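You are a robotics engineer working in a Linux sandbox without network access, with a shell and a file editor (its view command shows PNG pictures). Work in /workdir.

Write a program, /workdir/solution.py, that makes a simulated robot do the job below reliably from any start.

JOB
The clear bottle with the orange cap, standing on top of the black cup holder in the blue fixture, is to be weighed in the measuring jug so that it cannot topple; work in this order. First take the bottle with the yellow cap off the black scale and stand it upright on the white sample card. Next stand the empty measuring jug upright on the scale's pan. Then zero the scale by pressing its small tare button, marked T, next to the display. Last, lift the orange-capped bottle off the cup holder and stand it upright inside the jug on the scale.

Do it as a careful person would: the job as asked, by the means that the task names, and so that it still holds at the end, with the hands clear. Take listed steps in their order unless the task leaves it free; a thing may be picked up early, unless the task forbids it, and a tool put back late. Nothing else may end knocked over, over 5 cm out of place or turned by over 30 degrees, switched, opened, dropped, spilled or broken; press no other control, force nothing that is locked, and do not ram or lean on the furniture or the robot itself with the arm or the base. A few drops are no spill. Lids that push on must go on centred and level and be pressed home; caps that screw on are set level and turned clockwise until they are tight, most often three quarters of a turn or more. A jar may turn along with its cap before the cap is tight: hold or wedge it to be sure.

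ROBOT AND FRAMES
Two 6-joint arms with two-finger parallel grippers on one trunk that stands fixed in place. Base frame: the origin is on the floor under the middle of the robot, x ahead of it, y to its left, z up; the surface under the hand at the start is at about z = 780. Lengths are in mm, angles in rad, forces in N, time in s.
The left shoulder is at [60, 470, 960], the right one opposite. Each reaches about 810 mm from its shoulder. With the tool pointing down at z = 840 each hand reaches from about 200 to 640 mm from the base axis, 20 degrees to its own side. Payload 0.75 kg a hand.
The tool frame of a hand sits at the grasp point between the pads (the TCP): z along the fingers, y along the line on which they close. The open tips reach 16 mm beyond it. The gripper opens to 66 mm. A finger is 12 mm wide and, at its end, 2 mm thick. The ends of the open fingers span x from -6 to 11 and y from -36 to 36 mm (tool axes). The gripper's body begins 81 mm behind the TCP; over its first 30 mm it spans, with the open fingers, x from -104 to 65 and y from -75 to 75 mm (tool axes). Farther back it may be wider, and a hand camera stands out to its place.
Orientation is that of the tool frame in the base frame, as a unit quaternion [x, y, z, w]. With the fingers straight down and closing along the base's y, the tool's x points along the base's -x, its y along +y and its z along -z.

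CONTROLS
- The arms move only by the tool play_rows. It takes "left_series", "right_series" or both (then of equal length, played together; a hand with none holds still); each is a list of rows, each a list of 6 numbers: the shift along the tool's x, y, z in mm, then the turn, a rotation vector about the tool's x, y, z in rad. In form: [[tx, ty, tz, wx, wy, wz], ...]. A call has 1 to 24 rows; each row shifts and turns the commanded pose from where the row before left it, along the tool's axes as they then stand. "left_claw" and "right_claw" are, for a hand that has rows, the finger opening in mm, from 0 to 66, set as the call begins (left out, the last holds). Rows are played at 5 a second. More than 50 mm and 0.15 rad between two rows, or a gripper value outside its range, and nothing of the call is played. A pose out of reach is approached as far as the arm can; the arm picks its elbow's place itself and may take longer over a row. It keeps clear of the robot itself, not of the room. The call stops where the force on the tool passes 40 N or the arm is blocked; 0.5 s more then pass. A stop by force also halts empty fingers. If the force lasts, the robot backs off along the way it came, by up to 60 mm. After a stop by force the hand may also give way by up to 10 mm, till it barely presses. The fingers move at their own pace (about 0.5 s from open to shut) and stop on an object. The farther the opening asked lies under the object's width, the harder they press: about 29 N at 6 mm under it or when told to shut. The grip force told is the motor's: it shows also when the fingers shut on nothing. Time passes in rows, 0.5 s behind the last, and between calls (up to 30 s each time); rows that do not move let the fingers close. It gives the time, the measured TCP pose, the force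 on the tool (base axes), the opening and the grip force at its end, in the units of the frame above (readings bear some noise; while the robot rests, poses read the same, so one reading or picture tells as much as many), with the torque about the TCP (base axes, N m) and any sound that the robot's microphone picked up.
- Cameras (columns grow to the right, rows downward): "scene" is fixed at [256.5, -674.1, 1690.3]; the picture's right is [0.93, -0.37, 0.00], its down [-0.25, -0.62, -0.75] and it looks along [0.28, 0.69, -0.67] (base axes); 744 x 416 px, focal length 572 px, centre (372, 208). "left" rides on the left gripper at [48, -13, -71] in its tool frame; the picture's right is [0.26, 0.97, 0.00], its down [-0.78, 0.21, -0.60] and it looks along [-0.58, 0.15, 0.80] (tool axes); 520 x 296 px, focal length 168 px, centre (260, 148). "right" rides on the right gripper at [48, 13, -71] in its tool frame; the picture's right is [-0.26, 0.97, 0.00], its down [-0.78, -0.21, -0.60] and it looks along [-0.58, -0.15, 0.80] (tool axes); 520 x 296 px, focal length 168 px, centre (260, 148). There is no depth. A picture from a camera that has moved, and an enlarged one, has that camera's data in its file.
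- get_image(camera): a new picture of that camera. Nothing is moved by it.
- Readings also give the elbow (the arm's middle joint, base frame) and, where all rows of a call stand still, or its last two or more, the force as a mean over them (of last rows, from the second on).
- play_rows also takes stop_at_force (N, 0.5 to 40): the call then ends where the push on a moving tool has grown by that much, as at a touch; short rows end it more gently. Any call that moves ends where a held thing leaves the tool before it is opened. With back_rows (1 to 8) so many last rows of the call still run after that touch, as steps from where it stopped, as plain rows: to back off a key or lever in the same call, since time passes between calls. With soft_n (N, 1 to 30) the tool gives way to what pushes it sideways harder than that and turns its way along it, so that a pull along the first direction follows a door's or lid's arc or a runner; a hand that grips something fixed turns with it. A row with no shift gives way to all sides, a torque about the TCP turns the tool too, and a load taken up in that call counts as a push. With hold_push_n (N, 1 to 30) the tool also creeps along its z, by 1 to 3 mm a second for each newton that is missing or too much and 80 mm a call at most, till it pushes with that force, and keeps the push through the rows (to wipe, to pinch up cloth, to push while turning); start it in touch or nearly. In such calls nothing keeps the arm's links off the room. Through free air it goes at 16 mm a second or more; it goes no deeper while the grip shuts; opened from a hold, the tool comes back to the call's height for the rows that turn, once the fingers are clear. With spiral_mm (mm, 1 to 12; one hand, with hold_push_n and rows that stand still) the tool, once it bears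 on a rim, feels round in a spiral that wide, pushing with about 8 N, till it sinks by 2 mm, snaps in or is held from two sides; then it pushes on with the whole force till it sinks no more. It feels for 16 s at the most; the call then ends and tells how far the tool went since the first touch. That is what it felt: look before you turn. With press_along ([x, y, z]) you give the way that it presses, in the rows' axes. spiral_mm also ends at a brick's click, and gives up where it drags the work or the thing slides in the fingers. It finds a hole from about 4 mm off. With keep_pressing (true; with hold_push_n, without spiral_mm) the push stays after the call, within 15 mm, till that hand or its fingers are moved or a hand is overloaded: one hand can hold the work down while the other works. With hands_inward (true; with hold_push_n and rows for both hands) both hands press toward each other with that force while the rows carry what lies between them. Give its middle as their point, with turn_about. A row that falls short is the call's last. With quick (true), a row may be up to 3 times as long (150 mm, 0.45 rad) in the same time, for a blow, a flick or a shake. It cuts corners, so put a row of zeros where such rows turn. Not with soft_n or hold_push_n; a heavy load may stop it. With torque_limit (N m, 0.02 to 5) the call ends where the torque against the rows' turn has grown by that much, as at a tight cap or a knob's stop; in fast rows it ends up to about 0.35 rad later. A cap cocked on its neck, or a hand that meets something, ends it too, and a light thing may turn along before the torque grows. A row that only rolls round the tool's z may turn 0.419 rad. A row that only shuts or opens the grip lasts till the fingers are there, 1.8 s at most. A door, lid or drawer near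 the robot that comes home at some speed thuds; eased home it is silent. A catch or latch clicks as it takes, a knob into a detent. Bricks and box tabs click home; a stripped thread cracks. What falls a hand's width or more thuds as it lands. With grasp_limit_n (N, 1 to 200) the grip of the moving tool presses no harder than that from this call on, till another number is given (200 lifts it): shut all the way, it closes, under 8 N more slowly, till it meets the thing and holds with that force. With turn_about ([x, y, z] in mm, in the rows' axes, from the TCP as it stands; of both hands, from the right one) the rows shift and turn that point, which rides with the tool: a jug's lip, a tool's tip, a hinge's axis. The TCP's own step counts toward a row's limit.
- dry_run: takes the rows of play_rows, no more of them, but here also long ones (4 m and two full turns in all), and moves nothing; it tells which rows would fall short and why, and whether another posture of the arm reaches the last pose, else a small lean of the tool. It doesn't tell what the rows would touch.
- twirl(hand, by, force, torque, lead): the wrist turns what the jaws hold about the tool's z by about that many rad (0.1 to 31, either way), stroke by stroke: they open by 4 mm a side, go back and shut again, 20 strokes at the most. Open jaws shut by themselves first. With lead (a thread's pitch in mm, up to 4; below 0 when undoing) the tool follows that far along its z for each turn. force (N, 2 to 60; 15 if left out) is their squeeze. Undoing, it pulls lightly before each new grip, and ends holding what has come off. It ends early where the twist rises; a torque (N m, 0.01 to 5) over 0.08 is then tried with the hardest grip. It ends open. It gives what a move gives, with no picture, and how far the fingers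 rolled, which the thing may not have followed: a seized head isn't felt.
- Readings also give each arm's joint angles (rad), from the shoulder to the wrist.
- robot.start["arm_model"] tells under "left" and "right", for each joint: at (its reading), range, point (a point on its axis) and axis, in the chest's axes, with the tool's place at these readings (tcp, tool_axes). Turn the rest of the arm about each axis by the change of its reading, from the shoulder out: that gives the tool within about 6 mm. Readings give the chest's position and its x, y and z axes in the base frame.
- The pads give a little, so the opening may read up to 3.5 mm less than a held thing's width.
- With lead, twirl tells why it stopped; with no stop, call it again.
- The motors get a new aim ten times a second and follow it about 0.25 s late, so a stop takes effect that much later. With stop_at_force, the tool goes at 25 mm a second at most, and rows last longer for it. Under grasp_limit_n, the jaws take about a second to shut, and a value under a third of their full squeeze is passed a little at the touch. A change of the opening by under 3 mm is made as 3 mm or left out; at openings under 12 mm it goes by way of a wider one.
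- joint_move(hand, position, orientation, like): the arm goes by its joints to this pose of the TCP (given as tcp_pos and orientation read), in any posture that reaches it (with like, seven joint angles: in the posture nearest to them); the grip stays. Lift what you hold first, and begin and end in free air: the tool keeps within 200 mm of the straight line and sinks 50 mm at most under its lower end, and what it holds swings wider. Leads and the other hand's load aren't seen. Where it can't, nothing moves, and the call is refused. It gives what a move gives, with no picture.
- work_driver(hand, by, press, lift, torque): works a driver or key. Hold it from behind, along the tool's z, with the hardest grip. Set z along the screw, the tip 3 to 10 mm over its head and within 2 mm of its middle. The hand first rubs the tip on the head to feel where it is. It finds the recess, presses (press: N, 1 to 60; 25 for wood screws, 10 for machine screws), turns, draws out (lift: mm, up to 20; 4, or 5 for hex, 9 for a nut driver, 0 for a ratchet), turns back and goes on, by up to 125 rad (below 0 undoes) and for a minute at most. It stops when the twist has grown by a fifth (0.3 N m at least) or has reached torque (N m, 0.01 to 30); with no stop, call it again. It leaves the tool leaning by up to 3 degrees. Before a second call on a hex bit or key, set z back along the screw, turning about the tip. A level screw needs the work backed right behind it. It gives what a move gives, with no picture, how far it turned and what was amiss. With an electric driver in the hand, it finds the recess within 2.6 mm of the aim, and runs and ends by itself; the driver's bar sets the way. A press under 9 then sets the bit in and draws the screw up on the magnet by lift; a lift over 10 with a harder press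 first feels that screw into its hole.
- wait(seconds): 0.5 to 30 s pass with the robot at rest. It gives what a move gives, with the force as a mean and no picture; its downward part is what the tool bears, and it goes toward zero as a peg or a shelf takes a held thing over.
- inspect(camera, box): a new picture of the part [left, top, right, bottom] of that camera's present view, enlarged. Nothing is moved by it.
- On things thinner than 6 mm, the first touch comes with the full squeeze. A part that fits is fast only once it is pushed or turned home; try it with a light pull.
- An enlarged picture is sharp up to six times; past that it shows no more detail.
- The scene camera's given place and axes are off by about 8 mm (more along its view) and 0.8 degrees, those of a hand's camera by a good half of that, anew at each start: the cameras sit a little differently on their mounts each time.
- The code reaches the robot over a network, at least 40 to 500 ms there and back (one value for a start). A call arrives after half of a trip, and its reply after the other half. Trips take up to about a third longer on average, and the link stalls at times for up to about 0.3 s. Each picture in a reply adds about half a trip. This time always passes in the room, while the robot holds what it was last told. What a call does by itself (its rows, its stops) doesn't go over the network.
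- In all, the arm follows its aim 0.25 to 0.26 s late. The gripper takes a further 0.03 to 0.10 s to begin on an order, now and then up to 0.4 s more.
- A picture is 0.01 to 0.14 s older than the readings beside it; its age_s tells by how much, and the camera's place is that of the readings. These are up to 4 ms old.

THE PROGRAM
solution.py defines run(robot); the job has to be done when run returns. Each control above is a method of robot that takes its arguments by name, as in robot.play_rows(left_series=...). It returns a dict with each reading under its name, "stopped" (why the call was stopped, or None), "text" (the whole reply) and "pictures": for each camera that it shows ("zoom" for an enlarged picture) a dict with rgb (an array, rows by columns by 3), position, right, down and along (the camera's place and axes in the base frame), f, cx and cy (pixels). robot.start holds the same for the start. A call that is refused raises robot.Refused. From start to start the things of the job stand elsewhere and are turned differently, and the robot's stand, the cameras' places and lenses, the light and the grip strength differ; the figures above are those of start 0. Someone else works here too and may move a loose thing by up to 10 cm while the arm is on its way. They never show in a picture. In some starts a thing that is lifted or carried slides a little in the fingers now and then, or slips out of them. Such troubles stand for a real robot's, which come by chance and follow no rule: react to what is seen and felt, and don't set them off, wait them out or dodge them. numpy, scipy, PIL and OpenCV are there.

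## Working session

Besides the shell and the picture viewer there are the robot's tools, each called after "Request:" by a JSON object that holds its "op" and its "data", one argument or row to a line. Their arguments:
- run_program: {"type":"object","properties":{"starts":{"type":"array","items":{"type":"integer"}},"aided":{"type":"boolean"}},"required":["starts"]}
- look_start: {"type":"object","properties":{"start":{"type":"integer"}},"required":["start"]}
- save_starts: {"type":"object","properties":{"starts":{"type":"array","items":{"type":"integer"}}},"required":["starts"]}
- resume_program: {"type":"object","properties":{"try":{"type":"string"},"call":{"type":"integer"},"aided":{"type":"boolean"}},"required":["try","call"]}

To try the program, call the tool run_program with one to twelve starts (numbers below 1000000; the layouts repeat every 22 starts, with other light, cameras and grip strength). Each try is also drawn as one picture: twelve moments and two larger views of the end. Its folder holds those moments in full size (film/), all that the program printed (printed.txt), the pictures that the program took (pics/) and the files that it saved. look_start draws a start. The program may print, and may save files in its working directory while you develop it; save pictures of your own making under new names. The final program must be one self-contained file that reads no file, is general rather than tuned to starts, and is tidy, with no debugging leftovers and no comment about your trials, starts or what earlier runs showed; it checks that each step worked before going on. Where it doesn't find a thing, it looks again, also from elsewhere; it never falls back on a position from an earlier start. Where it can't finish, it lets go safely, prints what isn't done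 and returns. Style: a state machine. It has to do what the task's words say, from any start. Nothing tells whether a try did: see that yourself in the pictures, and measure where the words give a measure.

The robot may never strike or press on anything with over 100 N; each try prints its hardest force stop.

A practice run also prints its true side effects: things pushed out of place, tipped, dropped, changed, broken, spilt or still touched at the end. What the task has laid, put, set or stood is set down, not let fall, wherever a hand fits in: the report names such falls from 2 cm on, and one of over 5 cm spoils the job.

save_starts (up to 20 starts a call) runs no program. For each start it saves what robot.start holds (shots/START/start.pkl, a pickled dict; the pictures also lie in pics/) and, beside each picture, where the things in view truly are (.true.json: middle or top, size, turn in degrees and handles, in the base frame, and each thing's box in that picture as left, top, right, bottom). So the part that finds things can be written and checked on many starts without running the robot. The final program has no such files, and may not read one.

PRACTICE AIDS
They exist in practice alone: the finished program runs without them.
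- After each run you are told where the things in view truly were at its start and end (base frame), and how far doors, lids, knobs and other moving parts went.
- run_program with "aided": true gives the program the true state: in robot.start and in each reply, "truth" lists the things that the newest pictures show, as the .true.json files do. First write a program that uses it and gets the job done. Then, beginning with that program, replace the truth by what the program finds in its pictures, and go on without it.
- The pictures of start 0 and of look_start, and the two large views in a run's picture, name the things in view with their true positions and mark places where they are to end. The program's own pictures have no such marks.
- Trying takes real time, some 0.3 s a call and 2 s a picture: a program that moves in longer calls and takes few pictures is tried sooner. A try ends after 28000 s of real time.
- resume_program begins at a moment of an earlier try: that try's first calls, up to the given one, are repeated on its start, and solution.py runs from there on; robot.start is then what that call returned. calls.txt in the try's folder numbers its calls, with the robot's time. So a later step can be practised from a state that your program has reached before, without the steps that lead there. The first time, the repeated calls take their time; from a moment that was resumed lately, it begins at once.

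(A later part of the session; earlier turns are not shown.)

```bash
cd /workdir; cat src/70_job.py
```

```text
# ----------------------------------------------------------------------------------- the job

class State(Enum):
    """The states of the job; each is handled by the method of its name."""

    SURVEY = auto()
    CALIBRATE = auto()
    CHOOSE = auto()
    SEARCH = auto()
    APPROACH = auto()
    PICK_UP = auto()
    LIFT = auto()
    CARRY = auto()
    PUT_DOWN = auto()
    TARE = auto()
    REVIEW = auto()
    RECOVER = auto()
    GIVE_UP = auto()
    DONE = auto()


Step = namedtuple("Step", "words kind")
CLEAR_SCALE = Step("stand the yellow-capped bottle on the card", YELLOW)
PLACE_JUG = Step("stand the jug on the scale", JUG)
ZERO_SCALE = Step("zero the scale", None)
PLACE_BOTTLE = Step("stand the orange-capped bottle in the jug", ORANGE)
STEPS = (CLEAR_SCALE, PLACE_JUG, ZERO_SCALE, PLACE_BOTTLE)
VISITS_ALLOWED = {State.CHOOSE: 14, State.RECOVER: 12, State.SEARCH: 4}


class Job:
    """The state machine. Each state does one thing, checks it and names the next state."""

    def __init__(self, robot):
        self.robot, self.world = robot, World()
        self.eyes, self.planner = Eyes(robot, self.world), Planner(self.world)
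        self.arms = {side: Arm(robot, self.world, side) for side in SIDES}
        self.parked, self.unseen, self.visits = set(), set(), Counter()
        self.step = self.grip = self.stopover = None
        self.holding = self.tared = False

    def run(self):
        state = State.SURVEY
        while state is not State.DONE:
            self.visits[state, self.step] += 1
            if self.visits[state, self.step] > VISITS_ALLOWED.get(state, 8):
                state = State.GIVE_UP
            state = self.attempt(getattr(self, state.name.lower())) or State.RECOVER

    def attempt(self, action):
        """Do something; if that fails, say why and give None."""
        try:
            return action()
        except (Setback, self.robot.Refused) as why:
            print(f"Setback in {action.__name__.replace('_', ' ')}: {why}")
            return None

    # What is done and what comes next.

    def stands_at(self, kind, point, within):
        return kind in self.world and apart(self.world[kind], point) < within

    def is_done(self, step):
        world = self.world
        filled = (JUG in world and self.stands_at(ORANGE, world[JUG], 30)
                  and world[ORANGE][2] < HOLDER_Z)
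        if step is CLEAR_SCALE:
            return CARD in world and self.stands_at(YELLOW, world[CARD], 14)
        if step is PLACE_JUG:
            return (SCALE in world and self.stands_at(JUG, world.pan(), 30 if filled else 14)
                    and (filled or self.planner.handle_misfit(world[JUG][3]) < deg(28)))
        return self.tared if step is ZERO_SCALE else filled

    def next_step(self):
        return next((step for step in STEPS if not self.is_done(step)), None)

    def destination(self):
        """Where the thing of the present step is to stand next, as the room now is."""
        if self.stopover is not None:
            return self.stopover
        if self.step is CLEAR_SCALE:
            return standing(YELLOW, self.world[CARD], CARD_Z)
        if self.step is PLACE_JUG:
            return standing(JUG, self.world.pan(), PAN_Z)
        return standing(ORANGE, self.world[JUG], PAN_Z + JUG_FLOOR)

    # The states.

    def survey(self):
        """Clear the scene camera's view and find the things."""
        for choice in range(3):
            self.park(choice)
            if len(self.eyes.look()) == len(KINDS):
                break
        return State.CALIBRATE

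    def calibrate(self):
        """Let each hand look at the things from several sides, to learn where it truly is."""
        for side in SIDES:
            self.eyes.take(self.work_with(side))
            for pitch, z in ((deg(15), 1180), (deg(50), 1130), (0.0, 1130)):
                self.look_from(side, self.best_lookout(side, pitch, z))
        return State.CHOOSE

    def choose(self):
        """Take up the first step that is not done, and plan how to hold its thing."""
        if any(kind not in self.world for kind in KINDS):
            return State.SEARCH
        if self.planner.fixture is None:
            self.planner.fixture = self.world[ORANGE]
        if any(self.world.seen_by(side) < 4 for side in SIDES):
            return State.CALIBRATE
        self.step, self.stopover = self.next_step(), None
        if self.step is None:
            return State.REVIEW
        if self.step is not CLEAR_SCALE and self.is_done(PLACE_BOTTLE):
            return State.GIVE_UP
        if self.step is ZERO_SCALE:
            return State.TARE
        for self.stopover in [None, *self.planner.stopovers(self.step.kind)[:12]]:
            self.grip = self.planner.transfer(self.step.kind, self.destination())
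            if self.grip:
                return State.APPROACH
        raise Setback(f"no hand can bring {self.step.kind.name} to its place")

    def search(self):
        """Look for what is missing, with the arms elsewhere and then with the hands' cameras."""
        visit = self.visits[State.SEARCH, self.step]
        self.park(visit % 3)
        self.eyes.look()
        for side, heading in itertools.product(SIDES, (30, 55, 5)):
            if any(kind not in self.world for kind in KINDS):
                self.work_with(side)
                self.look_from(side, in_front(side, deg(heading), 250 + 40 * visit, SAFE_Z + 50))
        return State.CHOOSE

    def approach(self):
        """Bring the hand near the thing and see whether the planned hold still suits."""
        kind, planned = self.grip.kind, self.grip
        arm = self.work_with(planned.side)
        self.go_to(arm, self.planner.hover(arm.side, planned.stance))
        if kind not in self.eyes.look(arm) and kind not in self.unseen:
            self.unseen.add(kind)
            self.world.forget(kind)
            raise Setback(f"{kind.name} is not seen where it was")
        self.unseen.discard(kind)
        self.grip = self.planner.regrip(planned)
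        suits = (planned.stance.distance(self.grip.stance) < 15 and self.next_step() is self.step
                 and self.planner.set_downs(self.grip, self.destination())
                 and (kind is not JUG or self.planner.on_plain_wall(self.grip, deg(8))))
        return State.PICK_UP if suits else State.CHOOSE

    def pick_up(self):
        """Lower the open fingers round the cap or over the wall, and shut them."""
        arm, grip = self.arms[self.grip.side], self.grip
        arm.settle(self.planner.raised(arm.side, grip.stance, ABOVE), pace=10, within=4)
        self.eyes.look(kinds=[grip.kind])
        if self.planner.regrip(grip).stance.distance(grip.stance) > 5:
            arm.glide(self.planner.hover(arm.side, grip.stance), pace=10)
            return State.CHOOSE
        arm.glide(self.planner.raised(arm.side, grip.stance, 12), pace=8)
        arm.settle(grip.stance, pace=6, within=2.5)
        self.holding = True
        self.world.forget(grip.kind)
        self.tared = self.tared and grip.kind is not JUG
        arm.claw(SHUT)
        self.check_grip()
        return State.LIFT

    def lift(self):
        """Raise the thing off its ground and see that it hangs in the fingers."""
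        arm = self.arms[self.grip.side]
        arm.settle(self.planner.raised(arm.side, self.grip.stance, LIFT), pace=8, within=7)
        self.check_hold()
        return State.CARRY

    def carry(self):
        """Take the held thing to over its place, and see that the place is still there."""
        point = self.destination()
        ends = self.planner.set_downs(self.grip, point)
        if not ends:
            return self.put_back()
        self.bring_over(ends[0][1])
        self.check_hold()
        self.eyes.look(kinds=[kind for kind in KINDS if kind is not self.grip.kind])
        if self.next_step() is not self.step:
            return self.put_back()
        return State.PUT_DOWN if apart(point, self.destination()) < 8 else State.CARRY

    def put_down(self):
        """Lower the held thing until it stands, let go, draw back and look at it."""
        arm, grip = self.arms[self.grip.side], self.grip
        if grip.kind is ORANGE and self.stopover is None:
            self.enter_jug(arm)
        self.set_down(self.end_stance())
        if grip.kind not in self.eyes.look(arm):
            self.world.forget(grip.kind)
        return State.CHOOSE

    def tare(self):
        """Press the button with the shut fingers and read the display."""
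        presses, failures = self.planner.button_presses(), self.visits[State.TARE, self.step] - 1
        if not presses:
            raise Setback("the tare button cannot be reached")
        press = presses[failures // 2 % len(presses)]
        arm = self.work_with("right")
        planned = self.planner.on_button(*press)
        self.go_to(arm, planned.shifted(2 * ABOVE * UP))
        self.eyes.look(arm)
        stance = self.planner.on_button(*press)
        if self.next_step() is not ZERO_SCALE or planned.distance(stance) > 15:
            return State.CHOOSE
        arm.claw(SHUT)
        arm.glide(stance.shifted(26 * UP), pace=12)
        arm.settle(stance.shifted(10 * UP), pace=8, within=1.5)
        arm.touch_down(30, step=2, till_click=failures % 2 == 0)
        arm.relax()
        arm.glide(stance.shifted(2 * ABOVE * UP), pace=12)
        self.look_from("right", vantage("right", self.world[SCALE]))
        self.tared = self.eyes.reads_zero(arm)
        if not self.tared:
            raise Setback("the display does not show zero")
        return State.CHOOSE

    def review(self):
        """With the hands clear, see that everything still stands."""
        self.park()
        unseen = {YELLOW, JUG, ORANGE} - self.eyes.look()
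        for side, kind in itertools.product(SIDES, (YELLOW, ORANGE, JUG)):
            if kind in unseen:
                self.work_with(side)
                unseen -= self.look_from(side, vantage(side, self.world[kind]))
        for kind in unseen - {JUG}:
            self.world.forget(kind)
        if self.next_step():
            return State.CHOOSE
        self.park(sides=[side for side in SIDES if side not in self.parked])
        print("The job is done.")
        return State.DONE

    def recover(self):
        """Go on with what is still held; otherwise get the hands clear and look afresh."""
        if self.holding and self.has_grip():
            return State.CARRY
        self.clear_hands()
        self.eyes.look()
        return State.CHOOSE

    def give_up(self):
        """Stand down what is held, draw back and tell what is left."""
        for action in (self.put_back, self.stand_below):
            if self.holding and self.has_grip():
                self.attempt(action)
        self.attempt(self.clear_hands)
        for step in STEPS:
            if not self.is_done(step):
                print("Not done:", step.words)
        return State.DONE

    # Moving the empty hands.

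    def withdraw(self, arm):
        """Bring a hand up to where it can swing freely."""
        if arm.stance and gate(arm.side, arm.stance).distance(arm.stance) > 25:
            arm.glide(gate(arm.side, arm.stance), pace=30)

    def go_to(self, arm, stance):
        """Bring an empty hand, by way of free air, to a stance near the things."""
        if not arm.stance or arm.stance.distance(stance) > 25:
            self.withdraw(arm)
            arm.jump(gate(arm.side, stance))
        if arm.width < OPEN - 2:
            arm.claw(OPEN)
        arm.settle(stance, pace=25, within=5)

    def park(self, choice=0, sides=SIDES):
        eye = self.robot.start["pictures"]["scene"]["position"]
        for side in sorted(sides, key=lambda side: side in self.parked):
            self.withdraw(self.arms[side])
            self.arms[side].jump(self.planner.parks(side, eye)[2 * choice])
            self.parked.add(side)

    def work_with(self, side):
        """Get the other arm out of the way."""
        self.park(sides=[other for other in SIDES if other != side and other not in self.parked])
        self.parked.discard(side)
        return self.arms[side]

    def clear_hands(self):
        """Open what is shut on nothing, rise from among the things and park."""
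        for arm in self.arms.values():
            if self.holding and arm.side == self.grip.side:
                self.holding = False
                arm.loosen()
            if arm.stance and gate(arm.side, arm.stance).distance(arm.stance) > 25:
                arm.glide(self.planner.raised(arm.side, arm.stance, ABOVE), pace=10)
        self.park()

    def best_lookout(self, side, pitch, z):
        """The stance of this pitch and height from which a hand's camera shows most things."""
        obstacles = self.planner.obstacles()
        stances = [in_front(side, heading, radius + 120 * np.sin(pitch), z, pitch)
                   for heading in deg(np.arange(0, 71, 10)) for radius in (240, 300, 360, 420)]
        return max((stance for stance in stances if self.planner.room(side, stance, obstacles) > 60
                    and self.world.joints(side, stance)[2] > STRETCHED),
                   key=lambda stance: self.eyes.worth(side, stance))

    def look_from(self, side, stance):
        arm = self.arms[side]
        self.withdraw(arm)
        arm.jump(stance)
        arm.claw(OPEN)
        return self.eyes.look(arm)

    # Moving what is held.

    def has_grip(self):
        low, high = (0.8, 9) if self.grip.kind is JUG else (28, 47)
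        return low < self.arms[self.grip.side].width < high

    def check_grip(self):
        if not self.has_grip():
            raise Setback(f"{self.grip.kind.name} is not in the fingers")

    def check_hold(self):
        """See how the thing now hangs in the fingers, and plan on with that."""
        self.check_grip()
        arm = self.arms[self.grip.side]
        expected = self.planner.carried(self.grip, arm.stance._replace(tcp=arm.tcp()))
        pose = self.eyes.find_held(arm, self.grip.kind, expected)
        if pose is not None:
            self.grip = self.planner.as_held(self.grip, arm.stance._replace(tcp=arm.tcp()), pose)

    def bring_over(self, end):
        """Carry the held thing to over where a stance would stand it."""
        arm = self.arms[self.grip.side]
        way = self.planner.route(self.grip, arm.stance, end)
        if not way:
            raise Setback(f"there is no way for {self.grip.kind.name}")
        for stance in way:
            arm.settle(stance, pace=18 if arm.stance.distance(stance) > 70 else 8, within=7)
            self.check_grip()

    def end_stance(self):
        """The stance that stands the held thing at its destination, as it is now turned."""
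        return self.planner.holding(self.grip, self.destination(), self.arms[self.grip.side].stance.turn)

    def enter_jug(self, arm):
        """Lower the bottle past the jug's rim, and stop if it comes to bear on that."""
        arm.settle(self.end_stance().shifted((JUG_HEIGHT + LIFT) * UP), pace=12, within=3)
        self.check_hold()
        end = self.end_stance()
        arm.settle(end.shifted((JUG_HEIGHT + LIFT - 12) * UP), pace=8, within=3)
        for height in (JUG_HEIGHT + 4, JUG_HEIGHT - 10, JUG_HEIGHT - 30, 70):
            arm.glide(end.shifted(height * UP), pace=9, learning=False)
            self.check_grip()
            if arm.miss()[2] > 7:
                raise Setback("the bottle does not go into the jug")
            arm.learn()

    def set_down(self, end):
        """Lower the held thing from just over a stance until it stands, and leave it."""
        arm = self.arms[self.grip.side]
        arm.settle(self.planner.raised(arm.side, end, 28), pace=8, within=3)
        arm.glide(end.shifted(14 * UP), pace=5, learning=False)
        self.check_grip()
        self.release(30)

    def release(self, depth):
        """Feel for the ground under the held thing, open the fingers and draw back."""
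        arm, grip = self.arms[self.grip.side], self.grip
        arm.touch_down(depth, step=3)
        arm.relax()
        pose = self.planner.carried(grip, arm.stance)
        pose[2] = min((ground + grip.kind.height for ground in self.eyes.grounds(grip.kind, pose)),
                      key=lambda z: abs(z - pose[2]))
        self.holding = False
        self.world.put(grip.kind, pose)
        arm.loosen()
        for stance in self.planner.way_in(arm.side, arm.stance)[2:0:-1]:
            arm.glide(stance, pace=10)

    def put_back(self):
        """Stand the held thing where it was taken from."""
        self.bring_over(self.grip.stance)
        self.set_down(self.grip.stance)
        return State.CHOOSE

    def stand_below(self):
        """Stand the held thing on whatever lies under it."""
        self.release(self.arms[self.grip.side].tcp()[2] - TABLE_Z)


def run(robot):
    Job(robot).run()
```

```bash
cd /workdir; cat src/20_kinematics.py src/30_world.py src/40_arm.py
```

```text
# -------------------------------------------------------------------------------- kinematics

SIDES = ("left", "right")
SHOULDER = {"left": np.array([60.0, 470.0, 960.0]), "right": np.array([60.0, -470.0, 960.0])}
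JOINT_SIGNS = {"left": np.array([-1, 1, 1, -1, 1, -1]), "right": np.ones(6)}
UPPER_ARM, FOREARM, HAND, ELBOW_OFFSET = 305.9, 300.0, 199.7, 0.196
JOINT_RANGE = np.array([[-2.6, -1.7, 0.34, -1.9, -1.7, -2.75], [2.6, 1.15, 2.9, 1.9, 2.1, 2.75]])

Posture = namedtuple("Posture", "elbow wrist tcp axes")


class Stance(namedtuple("Stance", "tcp pitch turn bank", defaults=(0.0, 0.0))):
    """A true pose of a hand. The fingers lean by pitch from straight down towards the heading,
    which is the direction from the shoulder plus turn, and by bank to the left of it."""

    def shifted(self, by):
        return self._replace(tcp=self.tcp + by)

    def towards(self, other, share):
        return Stance(*(a + share * (b - a) for a, b in zip(self, other)))

    def distance(self, other):
        turning = max(abs(a - b) for a, b in zip(self[1:], other[1:]))
        return max(np.linalg.norm(other.tcp - self.tcp), 200 * turning)


def forward(side, joints):
    waist = turn_z(joints[0])
    fore = waist @ turn_y(joints[1] + joints[2])
    axes = fore @ turn_z(joints[3]) @ turn_y(joints[4]) @ turn_z(joints[5])
    elbow = SHOULDER[side] + UPPER_ARM * (waist @ turn_y(joints[1] + ELBOW_OFFSET))[:, 2]
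    wrist = elbow + FOREARM * fore[:, 2]
    return Posture(elbow, wrist, wrist + HAND * axes[:, 2], axes)


def inverse(side, tcp, axes):
    """The joint angles for a pose. The forearm rolls only if the fingers leave the arm's plane."""
    wrist = tcp - HAND * axes[:, 2] - SHOULDER[side]
    cosine = (wrist @ wrist - UPPER_ARM ** 2 - FOREARM ** 2) / (2 * UPPER_ARM * FOREARM)
    bend = np.arccos(np.clip(cosine, -1, 1))
    lean = (np.arctan2(np.hypot(wrist[0], wrist[1]), wrist[2])
            - np.arctan2(FOREARM * np.sin(bend), UPPER_ARM + FOREARM * np.cos(bend)))
    rest = (turn_z(bearing(wrist)) @ turn_y(lean + bend)).T @ axes
    roll = bearing(rest[:, 2]) if abs(rest[1, 2]) > 1e-6 else 0.0
    rest = turn_z(roll).T @ rest
    return np.array([bearing(wrist), lean - ELBOW_OFFSET, bend + ELBOW_OFFSET, roll,
                     np.arctan2(rest[0, 2], rest[2, 2]), np.arctan2(rest[1, 0], rest[1, 1])])


# ------------------------------------------------------------------- what is known of the room

# A camera as the readings give it: "scene" in the base frame, that of a hand in its tool frame.
Camera = namedtuple("Camera", "name joints place axes")
Sighting = namedtuple("Sighting", "camera spot local weights")

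# What may be off, and by how much as a rule: the scene camera's axes and place,
# and for each arm its place, its joint angles and the axes of its camera.
ARM_DOUBT = [5.0] * 3 + [0.012] * 3 + [0.04] * 3 + [0.005] * 3
DOUBT = np.array([0.009] * 3 + [6.0, 6.0, 10.0] + ARM_DOUBT + ARM_DOUBT)
ERRORS_OF = {"scene": slice(0, 6), "left": slice(6, 18), "right": slice(18, 30)}


class World:
    """Where the things are, and how far the cameras and arms lie from their readings.

    Each stay of a thing in one place is a spot. Spots and errors are fitted to all sightings.
    """

    def __init__(self):
        self.errors = np.zeros(len(DOUBT))
        self.spots, self.heights, self.sightings = np.zeros((0, 3)), [], []
        self.spot_of, self.yaw_of = {}, {}

    def __contains__(self, kind):
        return kind in self.spot_of

    def __getitem__(self, kind):
        if kind not in self:
            raise Setback(f"{kind.name} has not been found")
        return np.append(self.spots[self.spot_of[kind]], self.yaw_of[kind])

    def put(self, kind, pose, standing=True):
        """Begin a new stay of a thing. Its height is taken as sure if it stands on something."""
        self.spot_of[kind], self.yaw_of[kind] = len(self.spots), pose[3]
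        self.spots = np.vstack([self.spots, pose[:3]])
        self.heights.append((pose[2], 0.7 if standing else 50.0))

    def forget(self, kind):
        self.spot_of.pop(kind, None)

    def seen_by(self, name, kind=None):
        """How often a camera has seen anything, or a thing in its present place."""
        return sum(sighting.camera.name == name and (kind is None or sighting.spot == self.spot_of[kind])
                   for sighting in self.sightings)

    def pan(self):
        return in_frame(PAN_ON_SCALE, self[SCALE])

    def ground(self, point):
        """The height of what lies under a point."""
        for kind, size, middle, z in ((SCALE, SCALE_SIZE, SCALE_MIDDLE, PAN_Z),
                                      (CARD, CARD_SIZE, 0, CARD_Z)):
            if kind in self:
                local = (point[:3] - self[kind][:3]) @ turn_z(self[kind][3]) - (middle, 0, 0)
                if (np.abs(local[:2]) < np.divide(size, 2)).all():
                    return z
        return TABLE_Z

    def posture(self, side, joints, errors=None):
        """Where an arm truly is when its joints read so."""
        own = (self.errors if errors is None else errors)[ERRORS_OF[side]]
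        *points, axes = forward(side, joints + own[3:9])
        return Posture(*(point + own[:3] for point in points), axes)

    def heading(self, side, stance):
        return bearing(stance.tcp - self.errors[ERRORS_OF[side]][:3] - SHOULDER[side]) + stance.turn

    def axes(self, side, stance):
        return turn_z(self.heading(side, stance)) @ turn_x(stance.bank) @ turn_y(np.pi - stance.pitch)

    def joints(self, side, stance):
        """What an arm's joints read when it truly has this stance, or None if it can't."""
        own = self.errors[ERRORS_OF[side]]
        joints = inverse(side, stance.tcp - own[:3], self.axes(side, stance))
        straight_and_rolled = abs(joints[4]) < 0.35 and abs(joints[3]) > 1e-3
        if straight_and_rolled or (joints < JOINT_RANGE[0]).any() or (joints > JOINT_RANGE[1]).any():
            return None
        return joints - own[3:9]

    def locate(self, camera, errors=None):
        """The true place and axes of a camera."""
        own = (self.errors if errors is None else errors)[ERRORS_OF[camera.name]]
        if camera.name == "scene":
            return camera.place + camera.axes @ own[3:], camera.axes @ turn_by(own[:3])
        posture = self.posture(camera.name, camera.joints, errors)
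        axes = posture.axes @ turn_by(own[9:])
        return posture.tcp + axes @ camera.place, axes @ camera.axes

    def sight(self, kind, camera, view, pose):
        """Note that a view shows a thing at this pose."""
        local = view.local(pose[:3])
        distance, pixel = np.linalg.norm(local), 1 / view.pixels_per_mm(pose[:3])
        sideways = np.hypot(0.7, 0.5 * pixel + (0 if camera.name == "scene" else 0.003 * distance))
        lengthways = 1 + distance * (0.012 + 0.7 * pixel / kind.fine.size)
        along = local / distance
        across = unit(np.cross(along, (0, 1, 0)))
        weights = np.array([across / sideways, np.cross(along, across) / sideways, along / lengthways])
        self.sightings.append(Sighting(camera, self.spot_of[kind], local, weights))

    def misfits(self, state):
        """How far the sightings, the errors and the heights lie from what is to be expected."""
        errors, spots = state[:len(DOUBT)] * DOUBT, state[len(DOUBT):].reshape(-1, 3)
        rows, last = [], None
        for camera, spot, local, weights in self.sightings:
            if camera is not last:
                last, (place, axes) = camera, self.locate(camera, errors)
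            rows.append(weights @ ((spots[spot] - place) @ axes - local))
        heights, doubts = np.transpose(self.heights)
        return np.concatenate([*rows, state[:len(DOUBT)], (spots[:, 2] - heights) / doubts,
                               (spots - self.spots)[:, :2].ravel() / 200])

    def solve(self):
        """Gauss-Newton steps that trust a sighting the less, the worse it agrees with the rest."""
        state = np.concatenate([self.errors / DOUBT, self.spots.ravel()])
        count = 3 * len(self.sightings)
        for _ in range(2):
            misfits, slopes = self.misfits(state), approx_fprime(state, self.misfits, 1e-4)
            trust = np.ones(len(misfits))
            for _ in range(8):
                step = np.linalg.solve(slopes.T * trust @ slopes, -slopes.T @ (trust * misfits))
                left = (misfits + slopes @ step)[:count].reshape(-1, 3)
                trust[:count] = np.repeat(1 / (1 + (left ** 2).sum(1) / 9), 3)
            state = state + step
        self.errors, self.spots = state[:len(DOUBT)] * DOUBT, state[len(DOUBT):].reshape(-1, 3)


# ------------------------------------------------------------------------------------ motion

OPEN, SHUT = 66.0, 0.0
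PAD = np.array([2.5, 0.0, 0.0])
# How far the soft joints come to rest from their aim after turning backwards and forwards.
USUAL_LAG = np.array([[0.004, 0.028, 0.017, 0.002, 0.010, 0.002],
                      [-0.003, 0.002, -0.002, -0.002, -0.003, -0.004]])
LEARNING_JOINTS = np.array([1, 1, 1, 0, 1, 0])
# With the elbow straighter than this, the friction of shoulder and elbow reads as a hard push
# on the tool if they turn against each other.
STRETCHED = 1.2


def eased(length, pace):
    """The shares of a way that are reached row by row, starting and ending softly."""
    count = int(length / pace) + 2
    return (1 - np.cos(np.arange(1, count + 1) * np.pi / count)) / 2


class Arm:
    """Moves one arm to true stances, aiming off by what its joints are found to lag."""

    def __init__(self, robot, world, side):
        self.robot, self.world, self.side = robot, world, side
        self.lag, self.direction = USUAL_LAG.copy(), np.zeros(6)
        self.read(robot.start)
        self.stance, self.goal, self.aim = None, self.joints, self.joints

    def read(self, reply):
        self.joints = np.delete(reply[self.side + "_joint angles"], 2) * JOINT_SIGNS[self.side]
        self.width = reply[self.side + "_grip_width"]
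        self.clicked = "click" in str(reply.get("heard"))

    def check(self, reply):
        """Take in a reply and raise a setback if its call was cut short."""
        self.read(reply)
        if reply["stopped"] or any("out of reach" in key for key in reply):
            self.aim, self.direction = self.joints, np.zeros(6)
            self.stance = self.stance and self.stance._replace(tcp=self.tcp())
            raise Setback(f"the {self.side} arm was stopped: {reply['stopped'] or 'out of reach'}")

    def tcp(self):
        return self.world.posture(self.side, self.joints).tcp

    def miss(self):
        return self.tcp() - self.stance.tcp

    def joints_for(self, stance):
        joints = self.world.joints(self.side, stance)
        if joints is None:
            raise Setback(f"the {self.side} hand does not reach")
        return joints

    def aims_for(self, goals):
        """The aims that bring the joints to these goals, one after the other."""
        self.goal, aims = self.joints, []
        for goal in goals:
            change = goal - self.goal
            self.direction = np.where(np.abs(change) > 0.0015, np.sign(change), self.direction)
            sinking = 2 * change[1] + change[2]
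            hardly_opposed = (np.sign(sinking) * change[1:3]).min() > -0.04
            if goal[2] < STRETCHED and abs(sinking) > 0.0015 and hardly_opposed:
                self.direction[1:3] = np.sign(sinking)
            self.goal = np.where(change * self.direction > 0, goal, self.goal)
            aims.append(self.goal - self.lag.mean(0) - self.direction * np.diff(self.lag.T)[:, 0] / 2)
        return aims

    def learn(self):
        error = np.clip(self.joints - self.goal, -0.02, 0.02) * LEARNING_JOINTS
        self.lag += error * [self.direction < 0, self.direction > 0]
        self.lag = np.clip(self.lag, USUAL_LAG - 0.04, USUAL_LAG + 0.04)

    def play(self, aims, claw=None):
        """Play the rows that lead the commanded pose through these aims."""
        steps = [self.aim]
        for aim in aims:
            pieces = int(np.abs(aim - steps[-1]) @ (19, 19, 13, 8, 8, 8)) + 1
            steps += list(np.linspace(steps[-1], aim, pieces + 1)[1:])
        poses = [forward(self.side, step) for step in steps]
        rows = [[*map(float, (b.tcp - a.tcp) @ a.axes),
                 *map(float, Rotation.from_matrix(a.axes.T @ b.axes).as_rotvec())]
                for a, b in zip(poses, poses[1:])]
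        grip = {} if claw is None else {self.side + "_claw": float(claw)}
        for first in range(0, len(rows), 24):
            series = {self.side + "_series": rows[first:first + 24]}
            reply = self.robot.play_rows(**series, **grip)
            self.aim = steps[min(first + 24, len(rows))]
            self.check(reply)

    def swing(self, aim):
        """Turn the joints straight to an aim."""
        pose = forward(self.side, aim)
        reply = self.robot.joint_move(
            hand=self.side, position=pose.tcp.tolist(),
            orientation=Rotation.from_matrix(pose.axes).as_quat().tolist(),
            like=np.insert(aim * JOINT_SIGNS[self.side], 2, 0.0).tolist())
        self.aim = aim
        self.check(reply)

    def follow(self, goals):
        """Lead the joints through goals: by rows, except where the wrist is too straight for them."""
        aims = self.aims_for(goals)
        bends = [aim[4] for aim in (self.aim, *aims)]
        if min(bends) > 0.12 or max(bends) < -0.12:
            self.play(aims)
            return
        for aim in aims[::-3][::-1]:
            try:
                self.swing(aim)
            except self.robot.Refused:
                self.play([aim])

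    def jump(self, stance):
        """Go by the joints, through free air, to a stance."""
        aim = self.aims_for([self.joints_for(stance)])[0]
        if abs(aim[0] - self.aim[0]) > 1.6:
            self.swing((self.aim + aim) / 2)
        self.swing(aim)
        self.stance = stance
        if np.linalg.norm(self.miss()) > 30:
            self.stance = None
            raise Setback(f"the {self.side} hand did not arrive")

    def stairs(self, stance):
        """The corners of a way that rises and sinks in turn, so that the shoulder and the elbow
        never turn against each other."""
        first = self.joints[1:3]
        change = self.joints_for(stance)[1:3] - first
        against = min(change.max(), -change.min())
        corners, count = [], int(against / 0.12) + 1
        for step in range(count if against > 0.003 else 0):
            for share, turned in ((0.5, np.minimum(change, 0)), (1, change)):
                on_line = self.stance.towards(stance, (step + share) / count)
                joints = self.joints_for(on_line)
                wanted = np.r_[joints[0], first + (step * change + turned) / count, joints[3:]]
                corners.append(on_line.shifted(forward(self.side, wanted).wrist
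                                               - forward(self.side, joints).wrist))
        return corners or [stance]

    def glide(self, stance, pace=20.0, learning=True):
        """Go to a stance at about `pace` mm a row: straight, but by stairs at a long reach."""
        way = [self.stance.towards(stance, share)
               for share in eased(self.stance.distance(stance), pace)]
        goals = [self.joints_for(each) for each in way]
        for stretched, part in itertools.groupby(range(len(way)), lambda k: goals[k][2] < STRETCHED):
            part = list(part)
            for end in self.stairs(way[part[-1]]) if stretched else [way[part[-1]]]:
                shares = eased(self.stance.distance(end), pace)[:, None]
                self.follow(self.joints + shares * (self.joints_for(end) - self.joints)
                            if stretched else [goals[k] for k in part])
                self.stance = end
                if learning:
                    self.learn()

    def settle(self, stance, pace=20.0, within=2.0):
        """Go to a stance and correct until the hand is truly there."""
        lag, miss = self.lag.copy(), np.full(3, np.inf)
        for _ in range(4):
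            self.glide(stance, pace)
            before, miss = miss, self.miss()
            blocked = np.linalg.norm(miss) > within + 5
            if np.linalg.norm(miss) < within or blocked and np.linalg.norm(miss - before) < 2:
                break
        if blocked:
            self.lag = lag
            raise Setback(f"something holds the {self.side} hand back")

    def touch_down(self, depth, step, till_click=False):
        """Sink in short steps until the hand no longer follows, or one step beyond a click."""
        trailing = min(self.miss()[2], 2.0)
        for _ in range(int(depth / step)):
            before, lower, clicked = self.tcp()[2], self.stance.shifted(-step * UP), self.clicked
            self.follow([self.joints_for(lower)])
            self.stance = lower
            stuck = before - self.tcp()[2] < 0.4 * step and self.miss()[2] > trailing + 5
            if stuck or till_click and clicked:
                return
        raise Setback(f"the {self.side} hand met nothing on its way down")

    def relax(self):
        """Stop pressing on anything, and stay."""
        self.direction, self.stance = np.zeros(6), self.stance._replace(tcp=self.tcp())
        self.follow([self.joints])

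    def claw(self, opening):
        self.play([self.aim] * 3, opening)

    def loosen(self):
        """Open the fingers so gently that what they held stays at rest."""
        for opening in (self.width + 2, self.width + 7, OPEN):
            self.claw(min(opening, OPEN))
```

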